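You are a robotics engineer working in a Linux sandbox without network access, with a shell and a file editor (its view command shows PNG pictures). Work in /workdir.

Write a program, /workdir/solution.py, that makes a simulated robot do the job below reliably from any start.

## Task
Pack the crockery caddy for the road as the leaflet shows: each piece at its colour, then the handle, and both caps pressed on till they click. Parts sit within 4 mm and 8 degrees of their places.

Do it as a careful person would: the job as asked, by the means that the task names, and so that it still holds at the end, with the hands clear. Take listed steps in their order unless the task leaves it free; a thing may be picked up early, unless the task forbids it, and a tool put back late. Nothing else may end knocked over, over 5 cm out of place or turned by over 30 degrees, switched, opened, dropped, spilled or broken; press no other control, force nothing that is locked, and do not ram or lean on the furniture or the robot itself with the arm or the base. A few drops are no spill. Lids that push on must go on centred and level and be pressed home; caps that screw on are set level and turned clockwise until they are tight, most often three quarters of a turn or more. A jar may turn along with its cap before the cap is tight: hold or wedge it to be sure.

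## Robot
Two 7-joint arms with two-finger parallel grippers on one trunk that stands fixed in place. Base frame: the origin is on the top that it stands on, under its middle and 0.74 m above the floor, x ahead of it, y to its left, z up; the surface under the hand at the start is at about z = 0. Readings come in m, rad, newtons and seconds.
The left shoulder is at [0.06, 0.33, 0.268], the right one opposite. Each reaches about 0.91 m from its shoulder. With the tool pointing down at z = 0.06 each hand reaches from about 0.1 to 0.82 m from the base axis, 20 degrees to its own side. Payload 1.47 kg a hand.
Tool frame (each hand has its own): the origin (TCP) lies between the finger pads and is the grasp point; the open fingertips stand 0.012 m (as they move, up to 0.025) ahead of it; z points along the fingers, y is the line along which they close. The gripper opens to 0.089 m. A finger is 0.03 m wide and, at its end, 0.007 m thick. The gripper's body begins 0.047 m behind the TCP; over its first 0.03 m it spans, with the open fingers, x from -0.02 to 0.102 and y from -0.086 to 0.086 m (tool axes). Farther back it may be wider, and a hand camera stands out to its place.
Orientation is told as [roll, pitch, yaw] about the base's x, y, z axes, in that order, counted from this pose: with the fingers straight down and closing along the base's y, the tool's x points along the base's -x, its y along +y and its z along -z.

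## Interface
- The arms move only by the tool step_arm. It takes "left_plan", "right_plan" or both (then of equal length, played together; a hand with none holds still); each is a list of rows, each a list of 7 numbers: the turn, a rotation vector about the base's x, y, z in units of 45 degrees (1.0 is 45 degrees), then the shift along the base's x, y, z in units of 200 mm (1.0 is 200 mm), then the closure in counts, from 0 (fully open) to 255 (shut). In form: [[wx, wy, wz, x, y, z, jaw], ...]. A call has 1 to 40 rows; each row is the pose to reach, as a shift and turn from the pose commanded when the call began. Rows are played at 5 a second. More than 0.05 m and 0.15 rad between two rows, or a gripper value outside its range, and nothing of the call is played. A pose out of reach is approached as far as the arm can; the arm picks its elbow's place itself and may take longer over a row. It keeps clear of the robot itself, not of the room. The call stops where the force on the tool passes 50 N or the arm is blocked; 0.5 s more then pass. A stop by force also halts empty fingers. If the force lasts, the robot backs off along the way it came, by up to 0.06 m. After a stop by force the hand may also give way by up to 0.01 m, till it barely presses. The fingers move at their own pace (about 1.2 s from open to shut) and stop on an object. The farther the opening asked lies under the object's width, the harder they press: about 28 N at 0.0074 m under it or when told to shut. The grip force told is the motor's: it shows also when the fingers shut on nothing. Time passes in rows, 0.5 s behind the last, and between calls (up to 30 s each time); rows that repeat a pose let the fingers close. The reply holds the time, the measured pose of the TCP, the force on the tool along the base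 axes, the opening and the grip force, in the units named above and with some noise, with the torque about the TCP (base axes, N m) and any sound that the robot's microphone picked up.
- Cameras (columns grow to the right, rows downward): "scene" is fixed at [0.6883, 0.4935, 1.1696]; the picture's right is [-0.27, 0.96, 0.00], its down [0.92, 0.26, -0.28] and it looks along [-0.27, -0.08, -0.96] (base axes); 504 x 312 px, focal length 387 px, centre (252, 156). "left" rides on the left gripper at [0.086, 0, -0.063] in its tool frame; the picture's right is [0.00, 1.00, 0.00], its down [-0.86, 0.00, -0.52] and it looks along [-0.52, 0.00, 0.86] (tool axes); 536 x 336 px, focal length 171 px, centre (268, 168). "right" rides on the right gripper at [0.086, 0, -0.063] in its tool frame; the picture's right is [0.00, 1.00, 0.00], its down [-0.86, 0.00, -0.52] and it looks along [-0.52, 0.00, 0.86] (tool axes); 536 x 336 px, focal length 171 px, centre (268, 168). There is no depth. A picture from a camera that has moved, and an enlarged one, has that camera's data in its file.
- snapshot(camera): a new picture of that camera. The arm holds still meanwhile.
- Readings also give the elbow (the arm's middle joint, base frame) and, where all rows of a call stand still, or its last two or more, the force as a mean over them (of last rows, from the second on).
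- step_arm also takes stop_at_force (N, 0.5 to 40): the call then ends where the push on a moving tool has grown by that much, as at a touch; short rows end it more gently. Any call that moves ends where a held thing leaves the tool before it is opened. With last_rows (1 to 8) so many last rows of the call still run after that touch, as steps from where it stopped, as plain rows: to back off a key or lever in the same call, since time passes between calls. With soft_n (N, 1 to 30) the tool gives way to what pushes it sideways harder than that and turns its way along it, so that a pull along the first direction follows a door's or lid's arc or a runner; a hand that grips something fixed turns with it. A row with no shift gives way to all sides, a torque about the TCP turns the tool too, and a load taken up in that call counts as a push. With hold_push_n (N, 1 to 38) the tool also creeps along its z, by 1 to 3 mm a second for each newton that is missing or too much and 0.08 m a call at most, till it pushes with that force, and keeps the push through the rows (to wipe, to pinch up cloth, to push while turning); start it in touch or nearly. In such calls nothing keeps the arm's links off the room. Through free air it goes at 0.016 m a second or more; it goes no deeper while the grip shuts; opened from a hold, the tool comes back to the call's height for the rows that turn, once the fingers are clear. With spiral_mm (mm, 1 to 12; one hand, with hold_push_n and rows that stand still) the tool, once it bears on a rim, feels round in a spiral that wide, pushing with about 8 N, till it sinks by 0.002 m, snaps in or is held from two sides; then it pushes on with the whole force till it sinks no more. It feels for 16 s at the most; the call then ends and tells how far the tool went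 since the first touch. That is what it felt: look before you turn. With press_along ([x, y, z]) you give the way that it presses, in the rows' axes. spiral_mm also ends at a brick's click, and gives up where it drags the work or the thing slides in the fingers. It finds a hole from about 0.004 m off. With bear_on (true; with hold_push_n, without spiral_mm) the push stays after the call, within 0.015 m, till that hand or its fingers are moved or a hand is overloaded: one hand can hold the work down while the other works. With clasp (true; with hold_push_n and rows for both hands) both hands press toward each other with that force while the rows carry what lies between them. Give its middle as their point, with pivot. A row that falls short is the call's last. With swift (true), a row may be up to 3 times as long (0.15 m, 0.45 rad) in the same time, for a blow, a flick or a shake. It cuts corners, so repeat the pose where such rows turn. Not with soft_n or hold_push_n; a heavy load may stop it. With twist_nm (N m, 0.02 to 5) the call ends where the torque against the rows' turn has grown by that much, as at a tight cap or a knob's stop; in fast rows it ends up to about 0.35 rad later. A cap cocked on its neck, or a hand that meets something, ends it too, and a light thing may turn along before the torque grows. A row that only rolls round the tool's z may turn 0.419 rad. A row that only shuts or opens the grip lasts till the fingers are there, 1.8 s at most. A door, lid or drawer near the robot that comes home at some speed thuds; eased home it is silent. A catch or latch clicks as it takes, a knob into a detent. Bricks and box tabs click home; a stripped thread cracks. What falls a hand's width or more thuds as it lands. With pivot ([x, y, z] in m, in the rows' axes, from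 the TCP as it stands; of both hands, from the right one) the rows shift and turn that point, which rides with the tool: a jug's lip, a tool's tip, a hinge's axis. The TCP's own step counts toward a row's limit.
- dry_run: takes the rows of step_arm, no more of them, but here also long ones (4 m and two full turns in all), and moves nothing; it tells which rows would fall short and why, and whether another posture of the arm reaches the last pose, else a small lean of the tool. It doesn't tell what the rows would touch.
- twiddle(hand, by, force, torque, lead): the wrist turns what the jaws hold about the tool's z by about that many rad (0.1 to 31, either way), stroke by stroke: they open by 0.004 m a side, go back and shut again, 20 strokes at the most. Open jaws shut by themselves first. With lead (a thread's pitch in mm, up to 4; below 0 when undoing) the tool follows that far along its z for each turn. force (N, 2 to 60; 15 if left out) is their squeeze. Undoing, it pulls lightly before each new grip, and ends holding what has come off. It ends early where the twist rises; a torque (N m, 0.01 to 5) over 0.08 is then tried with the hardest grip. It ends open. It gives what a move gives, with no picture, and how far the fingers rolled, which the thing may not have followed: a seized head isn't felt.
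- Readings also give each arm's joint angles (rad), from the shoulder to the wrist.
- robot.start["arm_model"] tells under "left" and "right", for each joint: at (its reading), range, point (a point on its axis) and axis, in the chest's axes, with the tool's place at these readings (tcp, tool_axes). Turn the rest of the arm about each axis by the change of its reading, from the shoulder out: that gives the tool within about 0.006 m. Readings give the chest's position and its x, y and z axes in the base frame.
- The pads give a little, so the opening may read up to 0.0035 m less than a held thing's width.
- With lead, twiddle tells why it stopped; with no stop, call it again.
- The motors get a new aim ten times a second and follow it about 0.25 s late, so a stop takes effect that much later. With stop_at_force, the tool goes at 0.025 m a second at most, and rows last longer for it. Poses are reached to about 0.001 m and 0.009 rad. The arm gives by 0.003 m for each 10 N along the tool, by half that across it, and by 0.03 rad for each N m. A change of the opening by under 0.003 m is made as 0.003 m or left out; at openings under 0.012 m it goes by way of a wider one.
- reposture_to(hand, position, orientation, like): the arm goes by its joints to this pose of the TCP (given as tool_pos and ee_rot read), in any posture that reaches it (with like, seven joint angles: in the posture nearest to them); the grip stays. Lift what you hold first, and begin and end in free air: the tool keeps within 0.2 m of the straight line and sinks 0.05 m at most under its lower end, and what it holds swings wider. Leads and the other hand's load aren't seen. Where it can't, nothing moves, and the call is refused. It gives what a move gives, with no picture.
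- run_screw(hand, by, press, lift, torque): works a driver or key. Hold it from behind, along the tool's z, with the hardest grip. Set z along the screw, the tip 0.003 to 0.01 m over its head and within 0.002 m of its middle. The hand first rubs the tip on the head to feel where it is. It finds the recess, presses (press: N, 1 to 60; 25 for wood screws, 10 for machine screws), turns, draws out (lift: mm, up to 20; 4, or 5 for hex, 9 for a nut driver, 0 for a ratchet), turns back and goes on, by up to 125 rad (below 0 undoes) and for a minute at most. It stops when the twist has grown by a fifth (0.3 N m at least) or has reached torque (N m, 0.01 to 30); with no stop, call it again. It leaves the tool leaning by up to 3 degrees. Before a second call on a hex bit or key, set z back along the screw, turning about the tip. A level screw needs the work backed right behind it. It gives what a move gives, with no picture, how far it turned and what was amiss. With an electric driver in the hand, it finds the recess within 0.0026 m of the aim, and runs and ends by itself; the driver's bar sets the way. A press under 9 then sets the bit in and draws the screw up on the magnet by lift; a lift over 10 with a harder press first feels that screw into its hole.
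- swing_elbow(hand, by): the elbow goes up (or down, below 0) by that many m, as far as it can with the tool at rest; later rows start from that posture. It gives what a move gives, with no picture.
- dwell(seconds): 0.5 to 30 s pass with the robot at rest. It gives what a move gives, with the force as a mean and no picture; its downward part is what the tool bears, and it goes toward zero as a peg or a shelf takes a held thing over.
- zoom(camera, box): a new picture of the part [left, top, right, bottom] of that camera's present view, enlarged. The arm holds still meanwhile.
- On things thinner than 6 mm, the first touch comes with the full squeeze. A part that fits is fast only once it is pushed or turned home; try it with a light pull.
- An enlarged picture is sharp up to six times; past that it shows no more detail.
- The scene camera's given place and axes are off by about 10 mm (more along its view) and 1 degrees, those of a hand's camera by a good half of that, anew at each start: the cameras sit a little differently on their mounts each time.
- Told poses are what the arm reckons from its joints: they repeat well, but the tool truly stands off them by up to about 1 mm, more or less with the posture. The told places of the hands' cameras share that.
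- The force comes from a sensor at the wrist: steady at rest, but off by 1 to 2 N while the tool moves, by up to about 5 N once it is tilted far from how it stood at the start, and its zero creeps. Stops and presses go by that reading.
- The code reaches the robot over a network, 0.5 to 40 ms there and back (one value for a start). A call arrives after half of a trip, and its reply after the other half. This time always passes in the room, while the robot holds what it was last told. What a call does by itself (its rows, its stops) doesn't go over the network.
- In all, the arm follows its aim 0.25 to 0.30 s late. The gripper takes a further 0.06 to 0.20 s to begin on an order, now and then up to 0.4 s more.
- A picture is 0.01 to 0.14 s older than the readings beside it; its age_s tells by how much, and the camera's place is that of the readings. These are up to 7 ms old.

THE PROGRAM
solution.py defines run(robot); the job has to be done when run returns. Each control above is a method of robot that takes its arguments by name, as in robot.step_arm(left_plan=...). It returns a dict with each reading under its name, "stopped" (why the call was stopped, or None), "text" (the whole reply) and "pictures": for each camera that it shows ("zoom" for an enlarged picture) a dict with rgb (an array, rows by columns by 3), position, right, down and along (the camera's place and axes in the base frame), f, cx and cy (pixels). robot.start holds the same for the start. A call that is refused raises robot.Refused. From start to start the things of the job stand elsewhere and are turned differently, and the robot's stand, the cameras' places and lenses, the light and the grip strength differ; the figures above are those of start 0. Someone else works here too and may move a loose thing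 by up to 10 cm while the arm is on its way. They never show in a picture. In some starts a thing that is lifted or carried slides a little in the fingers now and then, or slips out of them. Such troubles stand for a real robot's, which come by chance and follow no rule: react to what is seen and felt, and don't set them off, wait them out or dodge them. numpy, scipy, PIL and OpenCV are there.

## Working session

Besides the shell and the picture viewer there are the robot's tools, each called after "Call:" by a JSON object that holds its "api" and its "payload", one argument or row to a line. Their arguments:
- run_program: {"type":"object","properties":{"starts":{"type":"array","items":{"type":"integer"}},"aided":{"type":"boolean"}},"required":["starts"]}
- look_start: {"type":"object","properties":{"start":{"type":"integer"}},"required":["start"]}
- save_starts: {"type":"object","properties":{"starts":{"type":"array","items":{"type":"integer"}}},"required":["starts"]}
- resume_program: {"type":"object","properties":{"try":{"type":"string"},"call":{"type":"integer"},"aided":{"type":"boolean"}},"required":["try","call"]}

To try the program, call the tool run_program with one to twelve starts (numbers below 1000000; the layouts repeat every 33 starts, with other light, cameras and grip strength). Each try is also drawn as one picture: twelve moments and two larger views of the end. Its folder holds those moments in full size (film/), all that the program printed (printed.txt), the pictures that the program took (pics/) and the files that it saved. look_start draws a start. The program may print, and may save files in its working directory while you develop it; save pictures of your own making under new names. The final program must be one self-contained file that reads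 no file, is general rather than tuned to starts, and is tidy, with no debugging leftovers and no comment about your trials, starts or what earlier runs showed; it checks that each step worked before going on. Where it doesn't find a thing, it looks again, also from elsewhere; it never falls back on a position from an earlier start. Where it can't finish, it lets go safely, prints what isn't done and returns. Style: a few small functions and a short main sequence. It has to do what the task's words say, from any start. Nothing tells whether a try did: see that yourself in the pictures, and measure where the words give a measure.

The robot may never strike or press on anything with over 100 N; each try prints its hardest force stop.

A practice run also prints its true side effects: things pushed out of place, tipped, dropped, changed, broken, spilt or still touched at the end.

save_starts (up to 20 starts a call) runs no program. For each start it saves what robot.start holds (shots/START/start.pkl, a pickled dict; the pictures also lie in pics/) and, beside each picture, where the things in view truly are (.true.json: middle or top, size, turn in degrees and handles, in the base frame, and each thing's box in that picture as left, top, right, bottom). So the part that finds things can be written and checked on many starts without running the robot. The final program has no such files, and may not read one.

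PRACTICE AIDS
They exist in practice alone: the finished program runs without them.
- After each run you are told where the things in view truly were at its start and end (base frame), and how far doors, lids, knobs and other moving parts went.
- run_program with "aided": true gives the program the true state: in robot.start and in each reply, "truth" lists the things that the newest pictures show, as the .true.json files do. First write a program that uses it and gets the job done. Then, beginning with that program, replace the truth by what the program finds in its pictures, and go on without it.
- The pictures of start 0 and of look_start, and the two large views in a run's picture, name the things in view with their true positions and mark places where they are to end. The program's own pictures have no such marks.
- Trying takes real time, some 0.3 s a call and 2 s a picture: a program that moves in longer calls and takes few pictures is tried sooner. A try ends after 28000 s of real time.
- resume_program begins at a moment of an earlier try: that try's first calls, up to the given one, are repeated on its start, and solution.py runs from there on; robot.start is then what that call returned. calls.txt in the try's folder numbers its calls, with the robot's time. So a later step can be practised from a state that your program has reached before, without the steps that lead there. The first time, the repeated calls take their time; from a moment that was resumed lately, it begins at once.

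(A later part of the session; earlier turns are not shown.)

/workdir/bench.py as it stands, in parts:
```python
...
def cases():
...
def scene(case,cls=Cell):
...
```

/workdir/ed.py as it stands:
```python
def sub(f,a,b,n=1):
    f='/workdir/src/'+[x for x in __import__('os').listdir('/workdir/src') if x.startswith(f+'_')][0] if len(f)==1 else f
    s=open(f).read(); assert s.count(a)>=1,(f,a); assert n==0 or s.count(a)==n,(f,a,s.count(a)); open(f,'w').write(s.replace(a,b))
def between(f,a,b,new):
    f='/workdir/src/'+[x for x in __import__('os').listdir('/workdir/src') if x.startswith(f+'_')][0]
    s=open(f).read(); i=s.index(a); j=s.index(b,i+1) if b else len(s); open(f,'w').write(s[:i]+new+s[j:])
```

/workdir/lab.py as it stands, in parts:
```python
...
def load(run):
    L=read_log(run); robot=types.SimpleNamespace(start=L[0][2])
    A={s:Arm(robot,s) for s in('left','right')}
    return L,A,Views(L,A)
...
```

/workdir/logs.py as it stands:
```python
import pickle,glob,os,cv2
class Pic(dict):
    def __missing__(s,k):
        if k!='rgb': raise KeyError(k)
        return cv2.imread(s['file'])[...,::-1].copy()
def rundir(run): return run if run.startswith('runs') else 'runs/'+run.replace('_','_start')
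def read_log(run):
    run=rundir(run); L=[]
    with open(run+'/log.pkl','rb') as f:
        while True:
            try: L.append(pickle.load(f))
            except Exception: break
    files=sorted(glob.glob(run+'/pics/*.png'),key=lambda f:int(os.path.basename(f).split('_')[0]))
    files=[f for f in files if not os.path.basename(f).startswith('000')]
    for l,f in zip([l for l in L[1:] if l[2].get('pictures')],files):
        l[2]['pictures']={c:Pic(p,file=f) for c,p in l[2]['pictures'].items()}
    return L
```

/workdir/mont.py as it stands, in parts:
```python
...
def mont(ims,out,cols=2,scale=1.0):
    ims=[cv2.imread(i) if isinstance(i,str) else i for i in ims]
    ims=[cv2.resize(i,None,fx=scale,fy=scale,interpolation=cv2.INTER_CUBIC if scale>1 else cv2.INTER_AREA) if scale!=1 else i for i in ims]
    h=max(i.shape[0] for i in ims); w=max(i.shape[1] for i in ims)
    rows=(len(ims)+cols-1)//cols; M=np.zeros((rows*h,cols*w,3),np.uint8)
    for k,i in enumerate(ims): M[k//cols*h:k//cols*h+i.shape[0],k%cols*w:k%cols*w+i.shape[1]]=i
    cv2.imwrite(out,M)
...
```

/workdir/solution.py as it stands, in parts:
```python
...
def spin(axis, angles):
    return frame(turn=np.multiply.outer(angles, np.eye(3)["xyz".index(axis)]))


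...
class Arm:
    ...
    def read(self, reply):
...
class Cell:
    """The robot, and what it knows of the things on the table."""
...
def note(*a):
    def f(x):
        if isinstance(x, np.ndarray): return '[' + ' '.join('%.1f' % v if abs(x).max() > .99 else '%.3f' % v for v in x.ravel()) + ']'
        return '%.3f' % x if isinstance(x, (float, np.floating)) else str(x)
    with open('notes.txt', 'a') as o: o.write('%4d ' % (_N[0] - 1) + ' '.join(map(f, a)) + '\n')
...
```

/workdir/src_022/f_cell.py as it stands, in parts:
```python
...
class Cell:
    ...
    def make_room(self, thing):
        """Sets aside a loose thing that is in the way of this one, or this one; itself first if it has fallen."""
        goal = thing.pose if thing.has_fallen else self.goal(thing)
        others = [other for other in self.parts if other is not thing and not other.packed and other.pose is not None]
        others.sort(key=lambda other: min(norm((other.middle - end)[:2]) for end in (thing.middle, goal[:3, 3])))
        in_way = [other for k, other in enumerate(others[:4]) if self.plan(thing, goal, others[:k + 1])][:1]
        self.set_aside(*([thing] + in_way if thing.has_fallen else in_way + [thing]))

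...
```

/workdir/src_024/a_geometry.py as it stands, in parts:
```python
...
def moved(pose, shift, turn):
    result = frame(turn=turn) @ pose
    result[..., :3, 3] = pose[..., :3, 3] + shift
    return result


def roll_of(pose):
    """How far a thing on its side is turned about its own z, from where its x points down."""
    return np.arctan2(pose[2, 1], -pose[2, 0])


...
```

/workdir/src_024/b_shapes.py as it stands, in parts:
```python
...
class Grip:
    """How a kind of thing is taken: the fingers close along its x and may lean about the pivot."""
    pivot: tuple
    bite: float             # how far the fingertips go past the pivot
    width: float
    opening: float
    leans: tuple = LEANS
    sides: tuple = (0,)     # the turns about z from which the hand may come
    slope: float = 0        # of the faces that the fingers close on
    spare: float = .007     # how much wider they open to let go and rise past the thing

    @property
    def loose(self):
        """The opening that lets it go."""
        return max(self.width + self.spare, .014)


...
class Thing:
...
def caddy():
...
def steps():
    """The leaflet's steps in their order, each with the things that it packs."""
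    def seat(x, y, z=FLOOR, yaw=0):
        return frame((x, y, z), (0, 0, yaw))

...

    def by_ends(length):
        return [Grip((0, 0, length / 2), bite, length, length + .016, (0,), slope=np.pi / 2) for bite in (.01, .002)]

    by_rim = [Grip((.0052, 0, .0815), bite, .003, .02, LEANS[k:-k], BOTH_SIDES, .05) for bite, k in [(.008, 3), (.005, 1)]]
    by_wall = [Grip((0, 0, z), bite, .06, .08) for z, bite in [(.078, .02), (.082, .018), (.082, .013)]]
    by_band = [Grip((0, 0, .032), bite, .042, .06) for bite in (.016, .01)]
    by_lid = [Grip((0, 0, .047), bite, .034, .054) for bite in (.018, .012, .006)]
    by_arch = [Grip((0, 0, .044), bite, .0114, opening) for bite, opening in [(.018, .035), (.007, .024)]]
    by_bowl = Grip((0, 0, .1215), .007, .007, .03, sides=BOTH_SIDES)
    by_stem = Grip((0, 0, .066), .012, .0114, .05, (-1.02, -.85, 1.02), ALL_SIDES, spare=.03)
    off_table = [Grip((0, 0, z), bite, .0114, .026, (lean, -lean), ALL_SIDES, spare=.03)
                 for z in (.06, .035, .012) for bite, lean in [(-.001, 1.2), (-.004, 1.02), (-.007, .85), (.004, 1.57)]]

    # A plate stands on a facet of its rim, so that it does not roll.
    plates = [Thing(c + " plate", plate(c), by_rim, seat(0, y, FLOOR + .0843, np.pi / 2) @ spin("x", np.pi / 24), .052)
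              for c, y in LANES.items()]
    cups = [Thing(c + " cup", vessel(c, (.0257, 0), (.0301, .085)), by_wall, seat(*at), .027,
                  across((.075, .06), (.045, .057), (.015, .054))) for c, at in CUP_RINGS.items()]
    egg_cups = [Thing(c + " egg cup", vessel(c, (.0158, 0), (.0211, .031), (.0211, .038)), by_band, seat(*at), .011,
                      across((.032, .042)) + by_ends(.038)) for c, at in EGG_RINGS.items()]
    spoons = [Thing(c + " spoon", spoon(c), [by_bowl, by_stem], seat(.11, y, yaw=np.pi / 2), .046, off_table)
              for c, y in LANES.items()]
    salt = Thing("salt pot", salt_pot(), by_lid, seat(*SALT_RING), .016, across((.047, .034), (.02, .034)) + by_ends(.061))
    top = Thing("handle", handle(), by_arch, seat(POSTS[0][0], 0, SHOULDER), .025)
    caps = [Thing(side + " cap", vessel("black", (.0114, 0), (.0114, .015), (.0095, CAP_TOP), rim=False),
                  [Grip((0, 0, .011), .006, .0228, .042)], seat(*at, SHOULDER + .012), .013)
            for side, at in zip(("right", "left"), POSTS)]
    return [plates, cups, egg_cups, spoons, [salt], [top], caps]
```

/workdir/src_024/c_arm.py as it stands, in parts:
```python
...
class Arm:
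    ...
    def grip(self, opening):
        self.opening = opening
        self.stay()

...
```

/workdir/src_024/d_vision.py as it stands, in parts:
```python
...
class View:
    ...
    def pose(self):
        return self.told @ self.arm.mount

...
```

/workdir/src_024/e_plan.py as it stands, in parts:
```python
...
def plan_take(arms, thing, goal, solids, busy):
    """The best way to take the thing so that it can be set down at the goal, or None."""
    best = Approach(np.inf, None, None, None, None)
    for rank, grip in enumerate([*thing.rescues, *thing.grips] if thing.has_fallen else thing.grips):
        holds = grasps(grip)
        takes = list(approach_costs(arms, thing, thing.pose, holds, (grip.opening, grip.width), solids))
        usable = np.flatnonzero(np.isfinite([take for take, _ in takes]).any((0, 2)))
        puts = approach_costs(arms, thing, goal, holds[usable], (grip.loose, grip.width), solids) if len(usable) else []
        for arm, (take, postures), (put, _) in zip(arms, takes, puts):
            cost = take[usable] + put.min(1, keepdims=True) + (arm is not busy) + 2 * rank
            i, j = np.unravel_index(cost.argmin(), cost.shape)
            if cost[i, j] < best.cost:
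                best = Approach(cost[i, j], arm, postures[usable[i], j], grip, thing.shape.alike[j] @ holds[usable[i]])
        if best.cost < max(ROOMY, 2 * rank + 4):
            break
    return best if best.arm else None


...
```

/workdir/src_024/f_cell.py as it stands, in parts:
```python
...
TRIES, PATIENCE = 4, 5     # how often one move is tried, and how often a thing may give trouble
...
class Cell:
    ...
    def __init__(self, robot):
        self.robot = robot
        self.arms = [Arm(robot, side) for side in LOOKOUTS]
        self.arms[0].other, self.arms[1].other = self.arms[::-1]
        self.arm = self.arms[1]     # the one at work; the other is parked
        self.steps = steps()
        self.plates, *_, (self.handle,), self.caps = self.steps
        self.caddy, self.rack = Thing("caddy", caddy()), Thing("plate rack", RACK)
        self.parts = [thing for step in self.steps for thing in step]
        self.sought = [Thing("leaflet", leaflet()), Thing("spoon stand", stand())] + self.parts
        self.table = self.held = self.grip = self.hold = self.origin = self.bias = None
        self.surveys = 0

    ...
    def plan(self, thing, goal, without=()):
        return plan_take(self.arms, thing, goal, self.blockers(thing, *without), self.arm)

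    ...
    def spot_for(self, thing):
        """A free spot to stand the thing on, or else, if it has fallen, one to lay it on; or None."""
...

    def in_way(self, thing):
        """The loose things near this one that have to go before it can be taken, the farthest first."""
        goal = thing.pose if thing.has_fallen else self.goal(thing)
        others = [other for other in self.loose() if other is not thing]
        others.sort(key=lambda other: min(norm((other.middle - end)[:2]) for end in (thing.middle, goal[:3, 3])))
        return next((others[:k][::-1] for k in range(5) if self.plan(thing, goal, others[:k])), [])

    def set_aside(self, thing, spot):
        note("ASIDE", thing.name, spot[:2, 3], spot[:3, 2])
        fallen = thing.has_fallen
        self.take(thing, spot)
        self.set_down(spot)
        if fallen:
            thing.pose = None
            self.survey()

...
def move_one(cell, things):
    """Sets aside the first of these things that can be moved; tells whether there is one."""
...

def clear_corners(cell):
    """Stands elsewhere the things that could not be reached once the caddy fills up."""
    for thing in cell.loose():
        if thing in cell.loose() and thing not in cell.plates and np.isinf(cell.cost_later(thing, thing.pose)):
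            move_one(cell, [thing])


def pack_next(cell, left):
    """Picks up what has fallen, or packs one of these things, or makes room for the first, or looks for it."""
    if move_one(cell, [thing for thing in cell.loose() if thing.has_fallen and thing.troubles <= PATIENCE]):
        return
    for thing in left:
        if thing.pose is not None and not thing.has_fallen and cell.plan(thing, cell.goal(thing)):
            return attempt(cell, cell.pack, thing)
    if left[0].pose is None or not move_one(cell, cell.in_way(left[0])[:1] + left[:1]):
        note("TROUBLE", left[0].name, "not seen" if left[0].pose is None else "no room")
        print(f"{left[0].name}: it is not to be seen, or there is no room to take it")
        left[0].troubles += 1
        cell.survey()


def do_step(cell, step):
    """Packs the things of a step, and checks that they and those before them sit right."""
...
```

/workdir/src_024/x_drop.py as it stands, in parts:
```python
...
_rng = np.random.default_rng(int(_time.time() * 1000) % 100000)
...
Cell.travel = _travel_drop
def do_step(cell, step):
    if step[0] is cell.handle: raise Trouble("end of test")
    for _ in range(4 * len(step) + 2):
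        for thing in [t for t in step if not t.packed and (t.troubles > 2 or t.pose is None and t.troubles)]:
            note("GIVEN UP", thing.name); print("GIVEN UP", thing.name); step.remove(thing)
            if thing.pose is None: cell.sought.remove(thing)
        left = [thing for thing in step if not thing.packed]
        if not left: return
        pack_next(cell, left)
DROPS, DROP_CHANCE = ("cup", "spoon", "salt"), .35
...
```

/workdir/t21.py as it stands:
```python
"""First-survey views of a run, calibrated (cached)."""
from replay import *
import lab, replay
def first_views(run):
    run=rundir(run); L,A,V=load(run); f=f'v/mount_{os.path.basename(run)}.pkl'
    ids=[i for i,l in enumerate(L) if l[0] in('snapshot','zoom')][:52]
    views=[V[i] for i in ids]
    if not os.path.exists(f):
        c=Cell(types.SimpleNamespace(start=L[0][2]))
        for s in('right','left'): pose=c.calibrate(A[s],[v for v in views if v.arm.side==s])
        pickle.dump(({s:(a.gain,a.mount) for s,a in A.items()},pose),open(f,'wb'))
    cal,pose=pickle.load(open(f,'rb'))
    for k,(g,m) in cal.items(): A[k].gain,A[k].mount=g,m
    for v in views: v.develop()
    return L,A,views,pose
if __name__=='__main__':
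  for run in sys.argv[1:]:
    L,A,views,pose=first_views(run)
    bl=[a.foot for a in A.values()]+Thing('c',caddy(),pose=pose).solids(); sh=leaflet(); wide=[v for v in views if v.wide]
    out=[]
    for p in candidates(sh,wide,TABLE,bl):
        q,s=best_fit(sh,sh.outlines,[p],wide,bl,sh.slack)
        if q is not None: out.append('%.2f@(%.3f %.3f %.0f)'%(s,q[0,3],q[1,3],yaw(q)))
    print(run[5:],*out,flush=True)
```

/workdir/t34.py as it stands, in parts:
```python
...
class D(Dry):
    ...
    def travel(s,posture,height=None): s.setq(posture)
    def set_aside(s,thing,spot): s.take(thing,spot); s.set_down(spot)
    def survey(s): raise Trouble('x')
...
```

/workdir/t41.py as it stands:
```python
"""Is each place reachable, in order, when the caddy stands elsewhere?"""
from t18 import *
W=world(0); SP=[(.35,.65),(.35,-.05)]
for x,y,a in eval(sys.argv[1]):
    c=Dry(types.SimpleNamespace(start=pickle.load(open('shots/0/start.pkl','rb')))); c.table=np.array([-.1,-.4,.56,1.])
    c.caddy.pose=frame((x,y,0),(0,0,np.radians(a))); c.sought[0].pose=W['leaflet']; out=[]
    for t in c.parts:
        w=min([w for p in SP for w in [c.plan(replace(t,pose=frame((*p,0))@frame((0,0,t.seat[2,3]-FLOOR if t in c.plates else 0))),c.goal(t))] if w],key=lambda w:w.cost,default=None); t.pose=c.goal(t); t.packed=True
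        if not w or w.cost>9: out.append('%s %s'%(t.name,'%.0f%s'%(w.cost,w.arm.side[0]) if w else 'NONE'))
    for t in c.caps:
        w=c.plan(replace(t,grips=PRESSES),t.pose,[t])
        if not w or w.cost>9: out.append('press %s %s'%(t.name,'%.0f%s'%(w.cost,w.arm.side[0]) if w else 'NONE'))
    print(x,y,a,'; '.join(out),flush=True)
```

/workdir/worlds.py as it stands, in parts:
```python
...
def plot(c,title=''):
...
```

```bash
cd /workdir; export OMP_NUM_THREADS=1; python - <<'E'
import ed
ed.sub('b','''    spare: float = .007     # how much wider they open to let go and rise past the thing
''','''    spare: float = .007     # how much wider they open to let go and rise past the thing
    risk: float = 0         # what it costs more than a plain grip
''')
ed.sub('e','(arm is not busy) + 2 * rank','(arm is not busy) + 2 * rank + grip.risk')
ed.sub('b','''    by_arch = [Grip((0, 0, .044), bite, .0114, opening) for bite, opening in [(.018, .035), (.007, .024)]]
''','''    by_arch = [Grip((0, 0, .044), .018, .0114, .035), Grip((0, 0, .044), .007, .0114, .024, risk=10)]
    by_side = [Grip((0, 0, .011), .006, .0228, .042),
               Grip((0, -.0053, .0099), 0, .0228, .042, (.5,), risk=6), Grip((0, .0053, .0099), 0, .0228, .042, (-.5,), risk=6)]
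''')
ed.sub('b','''                  [Grip((0, 0, .011), .006, .0228, .042)], seat(''','''                  by_side, seat(''')
ed.sub('b','[by_bowl, by_stem], seat','[by_bowl, by_stem, replace(by_bowl, opening=.016)], seat')
ed.between('f','    def in_way(','    def set_aside(','''    def in_way(self, thing):
        """What has to go before the thing can be taken, the farthest first: loose things near it, or else packed ones too."""
        goal = thing.pose if thing.has_fallen else self.goal(thing)
        for packed in ([], [piece for piece in self.pieces if piece.packed and thing in self.pieces]):
            others = [other for other in self.loose() + packed if other is not thing]
            others.sort(key=lambda other: min(norm((other.middle - end)[:2]) for end in (thing.middle, goal[:3, 3])))
            for count in range(5):
                if self.plan(thing, goal, others[:count]):
                    return others[:count][::-1]
        return []

''')
ed.sub('f','''        fallen = thing.has_fallen
''','''        fallen, thing.packed = thing.has_fallen, False
''')
ed.sub('f','''        self.sought = [''','''        self.pieces = [thing for step in self.steps[1:-2] for thing in step]    # these can be set aside
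        self.sought = [''')
ed.sub('f','''def clear_corners(''','''def make_room(cell, thing):
    """Sets aside what keeps the thing from being packed, or else the thing itself; tells whether anything could be moved."""
    moves = 0
    while moves < TRIES and thing.pose is not None and move_one(cell, cell.in_way(thing)[:1]):
        moves += 1
    return moves > 0 or thing.pose is not None and move_one(cell, [thing])


def clear_corners(''')
ed.sub('f','''    if left[0].pose is None or not move_one(cell, cell.in_way(left[0])[:1] + left[:1]):''','''    if not make_room(cell, left[0]):''')
ed.sub('t34.py','def set_aside(s,thing,spot): s.take','def set_aside(s,thing,spot): thing.packed=False; s.take')
E
python t41.py "[(.268,.3,0),(.23,.3,0),(.23,.35,0),(.2,.3,0),(.23,.2,0),(.23,.29,10)]"; python t34.py 97 115 117 122; cat mkresume.py
```

```text
0.268 0.3 0 
0.23 0.3 0 left cap 15l; press left cap 13l
0.23 0.35 0 left cap 14l; press right cap 11l; press left cap 12l
0.2 0.3 0 left cap 19l; press right cap 9l; press left cap 22l
0.23 0.2 0 blue cup 11l; left cap 15l; press left cap 11l
0.23 0.29 10 left cap 17l; press left cap 14l
97 yellow spoon FAIL 29s
115 blue spoon FAIL 16s
117 salt pot handle>up[l z44 b7 l-19 r-0 c13] >up[l z47 b5 l-20 r-15 c12] 17s
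"""Builds a practice solution.py that goes on from a drop: mkresume.py run:thing:packed,packed ..."""
from replay import *
import base64,subprocess
S={}
for arg in sys.argv[1:]:
    run,call,name,packed=arg.split(':'); L,A,V,W=calibrated(run)
    S[L[int(call)][2]['clock']]=dict(model=L[0][2]['arm_model'],cal={k:(a.gain,a.mount) for k,a in A.items()},W=W,name=name,packed=packed.split(','))
def plain(x):
    if isinstance(x,np.ndarray): return x.tolist()
    if isinstance(x,dict): return {k:plain(v) for k,v in x.items()}
    if isinstance(x,(list,tuple)): return [plain(v) for v in x]
    return x
hook='''
_S=%r
def run(robot):
    s=_S[min(_S,key=lambda t:abs(t-robot.start['clock']))]
    robot.start=dict(robot.start,arm_model=s['model'])
    cell=Cell(robot); cell.surveys=1
    for a in cell.arms: a.gain,a.mount=np.float32(s['cal'][a.side][0]),np.array(s['cal'][a.side][1])
    cell.arm.opening=0
    for t in [cell.caddy,cell.rack]+cell.sought: t.pose=np.array(s['W'][t.name])
    for t in cell.parts:
        if any(k in t.name for k in s['packed']) and 'egg' not in t.name: t.pose,t.packed=cell.goal(t),True
    t=[t for t in cell.parts if t.name==s['name']][0]; t.troubles=1
    cell.find_fallen(t); print(t.pose[:3,2:].T.round(3),t.packed)
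    do_step(cell,[k for k in cell.steps if t in k][0])
    print([t.name for t in cell.parts if t.packed])
'''%plain(S)
open('solution.py','w').write(''.join(open(f).read() for f in sorted(glob.glob('src/[a-f]_*.py')))+hook+open('src/dev.py').read())
```

```bash
cd /workdir; export OMP_NUM_THREADS=1; cat > t37.py <<'E'
from bench import *
from t34 import D
from worlds import plot
ims=[]
for k in map(int,sys.argv[1:]):
    case=cases()[k]; c,t,views=scene(case,D); c.acts=[]; c.target=t
    t.pose=pickle.load(open(f'v/pose{k}.pkl','rb'))
    ims.append(plot(c,str(k)))
    print(k,t.pose[:3,2:].T,'roll',np.degrees(roll_of(t.pose)),[o.name for o in c.in_way(t)], 'alone',c.plan(t,t.pose,c.pieces+c.loose()) is not None,'noplates',c.plan(t,t.pose,c.parts) is not None, 'nocaddy',c.plan(t,t.pose,c.parts+[c.caddy]) is not None)
    for o in c.in_way(t): s=c.spot_for(o); print('   ',o.name,None if s is None else s[:2,3])
mont(ims,'v/a.png',2,.8)
E
python t37.py 97 115
```

```text
97 [[-0.8671 -0.4941  0.0634]
 [ 0.4353  0.2898  0.0559]] roll 4.4348341713743863e-16 [] alone True noplates True nocaddy True
115 [[0.989  0.1482 0.    ]
 [0.2888 0.4725 0.0057]] roll 14.999999999999998 [] alone False noplates False nocaddy True
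```

View /workdir/v/a.png

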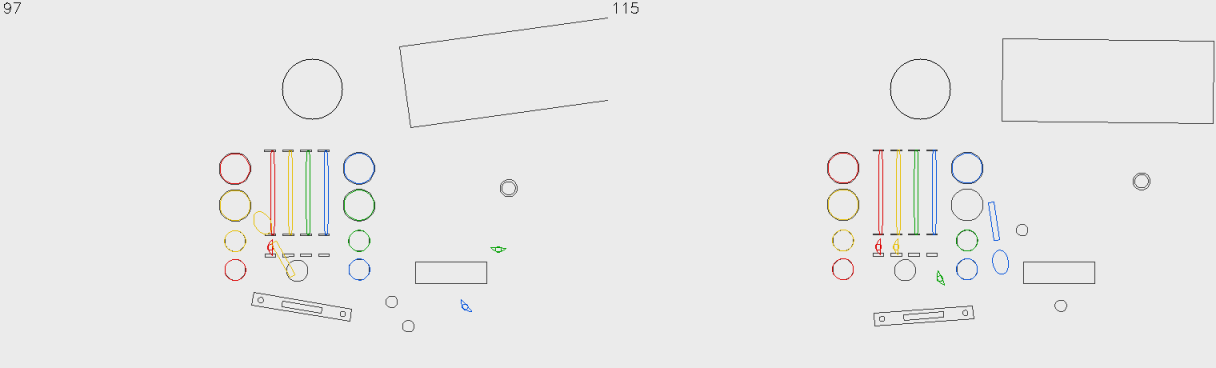

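```bash
cd /workdir; export OMP_NUM_THREADS=1; cat > t43.py <<'E'
from bench import *
from t34 import D
k=int(sys.argv[1]); case=cases()[k]; c,t,views=scene(case,D); t.pose=pickle.load(open(f'v/pose{k}.pkl','rb'))
others=sorted([o for o in c.pieces+c.loose() if o is not t and o.pose is not None],key=lambda o:norm((o.middle-t.middle)[:2]))
print([(o.name,o.packed) for o in others[:7]])
for n in range(7):
    w=c.plan(t,t.pose,others[:n]); print(n,None if not w else (round(w.cost,1),w.grip.pivot,w.grip.bite,w.grip.opening,np.degrees(np.arcsin((t.pose@w.hold)[2,:2]))))
E
python t43.py 97; grep -c . v/bench_all.txt; grep BAD v/bench_all.txt | tail -n +8
```

```text
[('red spoon', True), ('yellow egg cup', True), ('red egg cup', True), ('yellow cup', True), ('handle', False), ('green egg cup', True), ('red cup', True)]
0 (np.float64(48.0), (0, 0, 0.012), 0.004, 0.026, array([ -3.593 , -29.9336]))
1 (np.float64(20.9), (0, 0, 0.035), 0.004, 0.026, array([-3.5869, -0.    ]))
2 (np.float64(20.9), (0, 0, 0.035), 0.004, 0.026, array([-3.5869, -0.    ]))
3 (np.float64(20.9), (0, 0, 0.035), 0.004, 0.026, array([-3.5869, -0.    ]))
4 (np.float64(20.9), (0, 0, 0.035), 0.004, 0.026, array([-3.5869, -0.    ]))
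5 (np.float64(20.8), (0, 0, 0.035), 0.004, 0.026, array([-3.5869, -0.    ]))
6 (np.float64(20.8), (0, 0, 0.035), 0.004, 0.026, array([-3.5869, -0.    ]))
103
```

```bash
cd /workdir; export OMP_NUM_THREADS=1; python - <<'E'
import ed
ed.sub('f','''                if self.plan(thing, goal, others[:count]):
''','''                way = self.plan(thing, goal, others[:count])
                if way and way.cost < CRAMPED:
''')
ed.sub('e','''ROOMY = 6       # a way that costs less than this is good enough
''','''ROOMY, CRAMPED = 6, 40      # the costs under which a way is good enough, and over which it is hardly one
''')
E
python t34.py 97; cat > t44.py <<'E'
"""Dry run: blue cup left for last in a shifted caddy."""
from t34 import *
W,table,_=pickle.load(open('v/first_018_start10.pkl','rb'))
c=D(types.SimpleNamespace(start=pickle.load(open('shots/0/start.pkl','rb')))); c.table=table; c.acts=[]; c.out=[]; c.paths=[]; c.cpu=[]
for t in [c.caddy,c.rack]+c.sought: t.pose=W[t.name]
for t in c.plates+c.steps[1]:
    if t.name!='blue cup': t.pose=c.goal(t); t.packed=True
c.target=None; do_step(c,c.steps[1]); print(*c.acts)
E
python t44.py
```

```text
97 yellow spoon red spoon>up[l z122 b7 l-0 r-0 c1] >lie[l z35 b4 l-4 r-0 c20] >up[l z60 b-1 l-21 r0 c8] 36s
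green cup>up[l z78 b20 l-29 r-0 c2] blue cup>seat[l z78 b20 l39 r0 c5] green cup>seat[l z78 b20 l-29 r0 c3]
```

```bash
cd /workdir; export OMP_NUM_THREADS=1; grep -v -E "there (.* (cup|spoon|cap)|handle|leaflet|spoon stand)" runs/024_start165/notes.txt | awk '$1>=215 && $1<=480' | cut -c1-150 | head -60; for r in 165 169; do grep -E "salt|TROUBLE" runs/024_start$r/notes.txt | tail -n 14 | cut -c1-140; done
```

```text
 217   caddy [-0.240 -0.101 -0.060] 0.802
 220   down [0.6 0.4 58.7] [-0.200 0.000 0.200]
 221   ease [0.9 0.3 58.7] [-0.2 0.0 3.7]
 222   ease [0.9 0.3 58.7] [0.0 0.2 3.8]
 223   ease [0.9 0.3 58.7] [0.0 -0.1 3.8]
 224   ease [1.4 0.0 59.0] [-0.2 -0.2 5.9]
 225   ease [1.5 0.0 59.0] [-0.4 -0.2 6.0]
 226   ease [0.5 0.0 58.6] [0.4 0.0 3.8]
 227   ease [1.0 -0.1 58.9] [-0.1 -0.2 6.4]
 228   ease [0.9 0.6 58.7] [0.2 0.0 4.1]
 229   ease [0.9 0.6 58.7] [0.1 0.0 4.2]
 230   ease [1.4 0.5 58.7] [-0.5 -0.2 6.5]
 233   tap [0.900 0.000 0.000] [286.6 254.1 248.5] [-0.4 -0.1 2.5]
 235   tap [-0.450 0.779 0.000] [286.0 255.0 248.3] [-0.6 -0.2 2.9]
 237   tap [-0.900 0.000 0.000] [285.2 254.6 248.2] [0.0 -0.2 2.8]
 239   tap [-0.450 -0.779 0.000] [284.5 253.7 248.1] [-0.5 0.3 2.7]
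 241   tap [0.450 -0.779 0.000] [285.2 253.3 248.1] [-0.4 0.0 2.5]
 243   tap [0.900 -0.000 0.000] [285.7 253.1 248.1] [-0.5 0.0 2.5]
 245   tap [1.3 0.8 0.0] [287.4 254.1 248.1] [-0.6 0.0 2.8]
 247   tap [-0.241 0.900 0.000] [286.6 254.5 248.1] [-0.3 -0.1 2.8]
 249   tap [-0.659 0.659 0.000] [286.5 255.1 248.3] [-0.4 0.1 2.6]
 251   tap [-0.900 0.241 0.000] [286.0 255.7 248.1] [-0.8 0.2 3.4]
 253   tap [-0.900 -0.241 0.000] [284.6 255.5 247.9] [-0.5 0.1 3.2]
 255   tap [-0.659 -0.659 0.000] [284.0 254.7 248.2] [-0.2 0.0 1.5]
 257   tap [-0.241 -0.900 0.000] [283.6 253.8 247.8] [-0.4 0.1 2.3]
 259   tap [0.241 -0.900 0.000] [283.5 253.0 247.9] [-0.5 0.1 2.8]
 261   tap [0.659 -0.659 0.000] [284.4 252.4 247.9] [-0.2 0.2 2.1]
 263   tap [0.900 -0.241 0.000] [285.1 252.0 247.8] [-0.7 -0.1 3.0]
 265   tap [0.900 0.241 0.000] [286.2 252.6 247.9] [-0.8 -0.3 3.0]
 267   tap [0.659 0.659 0.000] [287.2 253.3 247.9] [-0.3 -0.1 2.5]
 269   tap [1.1 0.9 0.0] [288.0 253.9 247.9] [-0.5 0.1 2.7]
 271   tap [-0.163 0.923 0.000] [287.8 254.5 248.0] [-0.4 0.0 2.8]
 273   tap [-0.469 0.812 0.000] [287.1 255.4 248.0] [-0.4 -0.2 2.0]
 275   tap [-0.718 0.603 0.000] [286.3 256.0 248.0] [-0.5 0.2 2.0]
 277   tap [-0.881 0.321 0.000] [285.8 256.6 248.1] [-0.3 0.0 2.0]
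 279   tap [-0.938 0.000 0.000] [284.9 256.4 247.8] [-0.6 0.1 2.9]
 281   tap [-0.881 -0.321 0.000] [283.9 256.4 247.9] [-0.4 -0.2 2.5]
 283   tap [-0.718 -0.603 0.000] [283.3 255.8 247.7] [-0.6 -0.1 1.6]
 285   tap [-0.469 -0.812 0.000] [283.1 254.9 248.0] [-0.5 0.1 2.6]
 287   tap [-0.163 -0.923 0.000] [282.4 254.0 247.8] [-0.4 -0.1 2.2]
 289   tap [0.163 -0.923 0.000] [282.5 252.7 247.7] [-0.5 -0.2 1.6]
 291   tap [0.469 -0.812 0.000] [282.6 252.7 247.0] [-0.500 -0.100 -0.600]
 293   down [-1.7 -1.8 8.3] [-0.500 -0.100 0.300]
 296 yellow plate 1.820 left tilt -19.476
 306   there yellow plate [0.069 -0.652 -0.008] 0.741
 309   width 3.200 3.000 [-0.400 0.500 0.200]
 311   bias [-0.630 0.974 0.034] [-0.1 1.0 0.0] 0.721
 320   caddy [-0.054 -0.100 0.077] 0.762
 323   down [0.925 0.092 -0.248] [-0.600 0.500 0.600]
 326 green plate 1.369 left tilt -19.479
 335   there green plate [0.046 -0.409 -0.028] 0.733
 338   width 3.200 3.000 [-0.300 0.500 0.200]
 340   bias [-0.420 -0.148 -0.122] [0.012 -0.096 -0.001] 0.665
 349   caddy [0.084 0.319 -0.029] 0.753
 352   down [0.677 0.719 0.277] [-0.400 0.100 0.500]
 355 blue plate 3.281 left tilt -19.480
 365   there blue plate [0.108 -0.964 -0.040] 0.848
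 368   width 3.200 3.000 [-0.500 0.200 0.100]
 370   bias [-1.9 -0.3 -0.3] [0.003 -0.023 -0.000] 0.796
 380   caddy [0.096 -0.049 -0.017] 0.827
1147 ASIDE salt pot [0.232 0.557] [1.0 0.0 0.0]
1147 salt pot 4.599 left tilt -0.046
1157   there salt pot [0.226 -0.443 -0.000] 0.825
1260   fallen salt pot 0.297 0.594 [1.0 -0.0 0.0 0.2 0.6 0.0]
1260   fallen salt pot 0.594 0.597 [1.0 -0.0 0.0 0.2 0.6 0.0]
1260   search salt pot [0.232 0.558 0.017] 0.594
1260 ASIDE salt pot [0.260 0.557] [0.0 0.0 1.0]
1260 salt pot 7.816 left tilt -21.245
1270   there salt pot [-0.151 -0.739 -0.001] 0.751
1375   fallen salt pot 0.671 0.248 [0.556 0.831 0.000 0.393 0.575 0.017]
1375   fallen salt pot 0.671 0.387 [0.161 -0.021 -0.987 0.252 0.557 0.105]
1375   search salt pot [0.260 0.556 -0.000] 0.671
1375 salt pot 5.286 left tilt -29.221
1384   there salt pot [-0.165 -0.362 -0.001] 0.799
 732 salt pot 5.795 left tilt -29.221
 742   there salt pot [0.144 -0.341 -0.000] 0.827
 751 TROUBLE salt pot it slipped out of the fingers
 837   there salt pot [-1.0 0.5 0.0] 0.292
 837   fallen salt pot 0.561 0.285 [-0.694 -0.720 0.000 0.368 0.573 0.017]
 837   fallen salt pot 0.561 0.549 [0.0 -0.0 1.0 0.3 0.5 0.0]
 837   search salt pot [0.315 0.532 0.000] 0.561
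 837 salt pot 6.157 left tilt -29.221
 847   there salt pot [0.370 -0.931 -0.000] 0.833
```

```bash
cd /workdir; export OMP_NUM_THREADS=1; grep -v -E "there (.* (cup|spoon|cap)|handle|leaflet|spoon stand|salt)|tap|ease" runs/024_start165/notes.txt | awk '($1>=60 && $1<=220) || ($1>=380 && $1<=700)' | cut -c1-150 | head -70; cat track.py
```

```text
  85   there red plate [0.074 0.037 -0.250] 0.682
  85   there yellow plate [0.074 0.053 -0.319] 0.617
  85   there green plate [0.042 0.117 -0.328] 0.577
  85   there blue plate [0.023 0.021 -0.230] 0.602
  85 ASIDE red spoon [0.180 0.037] [0.0 0.0 1.0]
  85 red spoon 8.439 left tilt -48.701
  97   width 12.000 11.400 [-0.500 0.000 0.300]
  99   bias [1.7 2.3 2.0] [0.668 -0.280 0.002] 0.811
  99   low [94, 254, 272, 127, 145, 145]
 112   hold [-0.2 -0.4 -1.1] 0.000 [0.619 0.579] [0.761 0.765] TAKEN
 112   hold [-2.9 1.2 0.4] 2.529 [0.761 0.765] [0.792 0.792] 
 115   down [0.0 -0.4 2.7] [-0.300 0.000 0.200]
 118 red plate 2.379 left tilt -19.479
 129   there red plate [0.047 -0.406 -0.039] 0.690
 132   width 3.200 3.000 [0.000 0.100 0.100]
 134   bias [-2.0 -0.4 -0.2] [0.015 -0.128 -0.001] 0.729
 143   caddy [-0.037 -0.011 0.108] 0.792
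 146   down [0.2 -0.1 60.6] [-0.300 -0.100 -0.100]
 197   down [3.6 0.1 59.1] [-0.100 0.000 -0.400]
 217   caddy [-0.240 -0.101 -0.060] 0.802
 220   down [0.6 0.4 58.7] [-0.200 0.000 0.200]
 380   caddy [0.096 -0.049 -0.017] 0.827
 383   down [0.7 -0.2 2.1] [-0.700 0.200 0.700]
 410   there caddy [0.185 -0.145 -0.001] 0.832
 410   seated red plate [-4.6 -3.2 -0.7] [4.4 -0.0 -0.1] 0.039 0.895
 410 MISPLACED red plate
 410   seated yellow plate [-0.3 -1.1 -0.7] [0.426 -0.001 0.082] 0.500 0.804
 410   seated green plate [-0.7 -1.7 -0.7] [-0.134 -0.009 0.083] 0.624 0.886
 410   seated blue plate [-1.0 -1.9 -0.8] [0.197 -0.008 0.076] 0.373 0.920
 410 red plate 6.471 left tilt -36.682
 419   there red plate [-0.1 -3.6 0.1] 0.409
 421 TROUBLE red plate the fingers met something
 507   there red plate [0.5 3.3 0.5] 0.727
 507   there red plate [0.000 0.002 0.008] 0.728
 507   there yellow plate [0.310 0.235 -0.542] 0.758
 507   there green plate [-0.091 -0.112 0.691] 0.775
 507   there blue plate [-0.4 -0.5 1.6] 0.789
 507 red plate 6.364 left tilt -36.698
 516   there red plate [0.001 -0.310 -0.056] 0.755
 519   width 3.200 3.000 [-0.200 0.300 0.200]
 521   bias [0.193 -0.213 -0.496] [0.003 -0.223 -0.003] 0.704
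 530   caddy [-0.392 -0.306 -0.015] 0.790
 533   down [0.1 0.4 -1.3] [-0.5 0.2 2.3]
 561   there caddy [0.312 0.297 -0.000] 0.835
 561   seated red plate [-1.6 -0.8 -0.5] [0.789 -0.009 -0.124] 0.274 0.887
 561   seated yellow plate [-0.3 -1.3 -0.6] [0.517 -0.004 0.228] 0.477 0.809
 561   seated green plate [-0.7 -1.7 -0.5] [0.114 -0.009 0.130] 0.556 0.892
 561   seated blue plate [-1.0 -2.1 -0.6] [0.375 -0.011 0.189] 0.294 0.931
 561 red cup 2.663 left tilt -29.221
 571   doubt red cup 0.029 0.834 [62.7 31.3 -0.0]
 573 red cup 2.651 left tilt -29.221
 584   width 59.100 60.000 [-0.300 0.100 0.200]
 586   bias [-0.281 -0.817 0.868] [-0.212 -0.829 -0.005] 0.815
 586   low [35, 34, 50, 119, 119, 83, 83, 112, 110]
 602   hold [0.7 -1.1 -0.6] 0.000 [0.476 0.511] [0.761 0.705] TAKEN
 602   hold [0.4 -1.2 -0.5] 0.272 [0.761 0.705] [0.797 0.734] 
 602   caddy [0.456 0.423 -0.047] 0.843
 605   down [0.2 -1.2 0.0] [-0.200 0.000 0.400]
 608 blue cup 3.256 left tilt -38.961
 623   width 59.100 60.000 [-0.800 0.100 0.500]
 625   bias [1.4 -0.3 0.0] [-0.018 -0.244 0.001] 0.640
 625   low [34, 35, 35, 74]
 636   hold [0.703 -0.264 0.001] 0.000 [0.464 0.479] [0.487 0.558] 
 636   hold [1.2 -1.2 0.5] 1.371 [0.464 0.479] [0.519 0.606] 
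 636   caddy [0.135 -0.735 -0.557] 0.830
 639   down [0.685 -0.113 0.100] [-1.0 0.0 0.1]
 642 yellow cup 2.740 left tilt -29.221
 655   width 58.400 60.000 [-0.100 0.000 0.000]
 657   bias [-1.3 -0.6 1.0] [-0.803 -0.961 -0.008] 0.801
 657   low [34, 51, 84, 82, 121]
import sys,numpy as np
from logs import *
L=read_log(sys.argv[1]); name=sys.argv[2]; last=None
for i,l in list(enumerate(L))[int(sys.argv[3]):int(sys.argv[4])]:
    r=l[2]
    if 'clock' not in r or 'refused' in r: continue
    t=[t for t in r.get('truth',[]) if t['name']==name]
    s=sys.argv[5] if len(sys.argv)>5 else 'left'
    print(i,l[0][:4],len(l[1].get(s+'_plan',[])),r['clock'],r[s+'_tool_pos'],np.round(r[s+'_ee_rot'],2),'w',r[s+'_width'],r[s+'_gripper_force'],*[(x['centre'],x.get('tilt')) for x in t],r.get('heard') or '',str(r['stopped'] or '')[:60])
```

```bash
cd /workdir; export OMP_NUM_THREADS=1; python - <<'E'
s=open('src/x_drop.py').read()
i=s.index("def do_step(")
s=s[:i]+'''DROPS, DROP_CHANCE = [str(_rng.choice(["red spoon", "yellow spoon", "green spoon", "blue spoon"])), str(_rng.choice(["salt pot", "salt pot", "red cup", "blue cup", "yellow cup", "green cup"]))], 1
_twist = [str(_rng.choice(["red spoon", "yellow spoon", "green spoon", "blue spoon"]))] if _rng.random() < .6 else []
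_pack = Cell.pack
def _pack_twisted(self, thing):
    seat = thing.seat
    if thing.name in _twist:
        _twist.clear(); thing.seat = seat @ spin("z", _rng.choice([-.35, -.22, .22, .35])); note("TWIST", thing.name)
    if thing in self.caps: thing.grips = thing.grips[1:]
    try: _pack(self, thing)
    finally: thing.seat = seat
    thing.pose = self.goal(thing)
Cell.pack = _pack_twisted
'''
s=s.replace("    if thing in self.caps: thing.grips = thing.grips[1:]","    if thing in self.caps and self.plan(replace(thing, grips=thing.grips[-2:]), self.goal(thing)): thing.grips = thing.grips[-2:]")
open('src/x_drop.py','w').write(s)
E
pkill -f bench.py; grep -c . v/bench_all.txt; grep BAD v/bench_all.txt | tail -n +8; ./build.sh; cat src/x_drop.py >> solution.py; python -c "import ast;ast.parse(open('solution.py').read())"; rm -rf src_025; cp -r src src_025
```

```text
105
1689 solution.py
```

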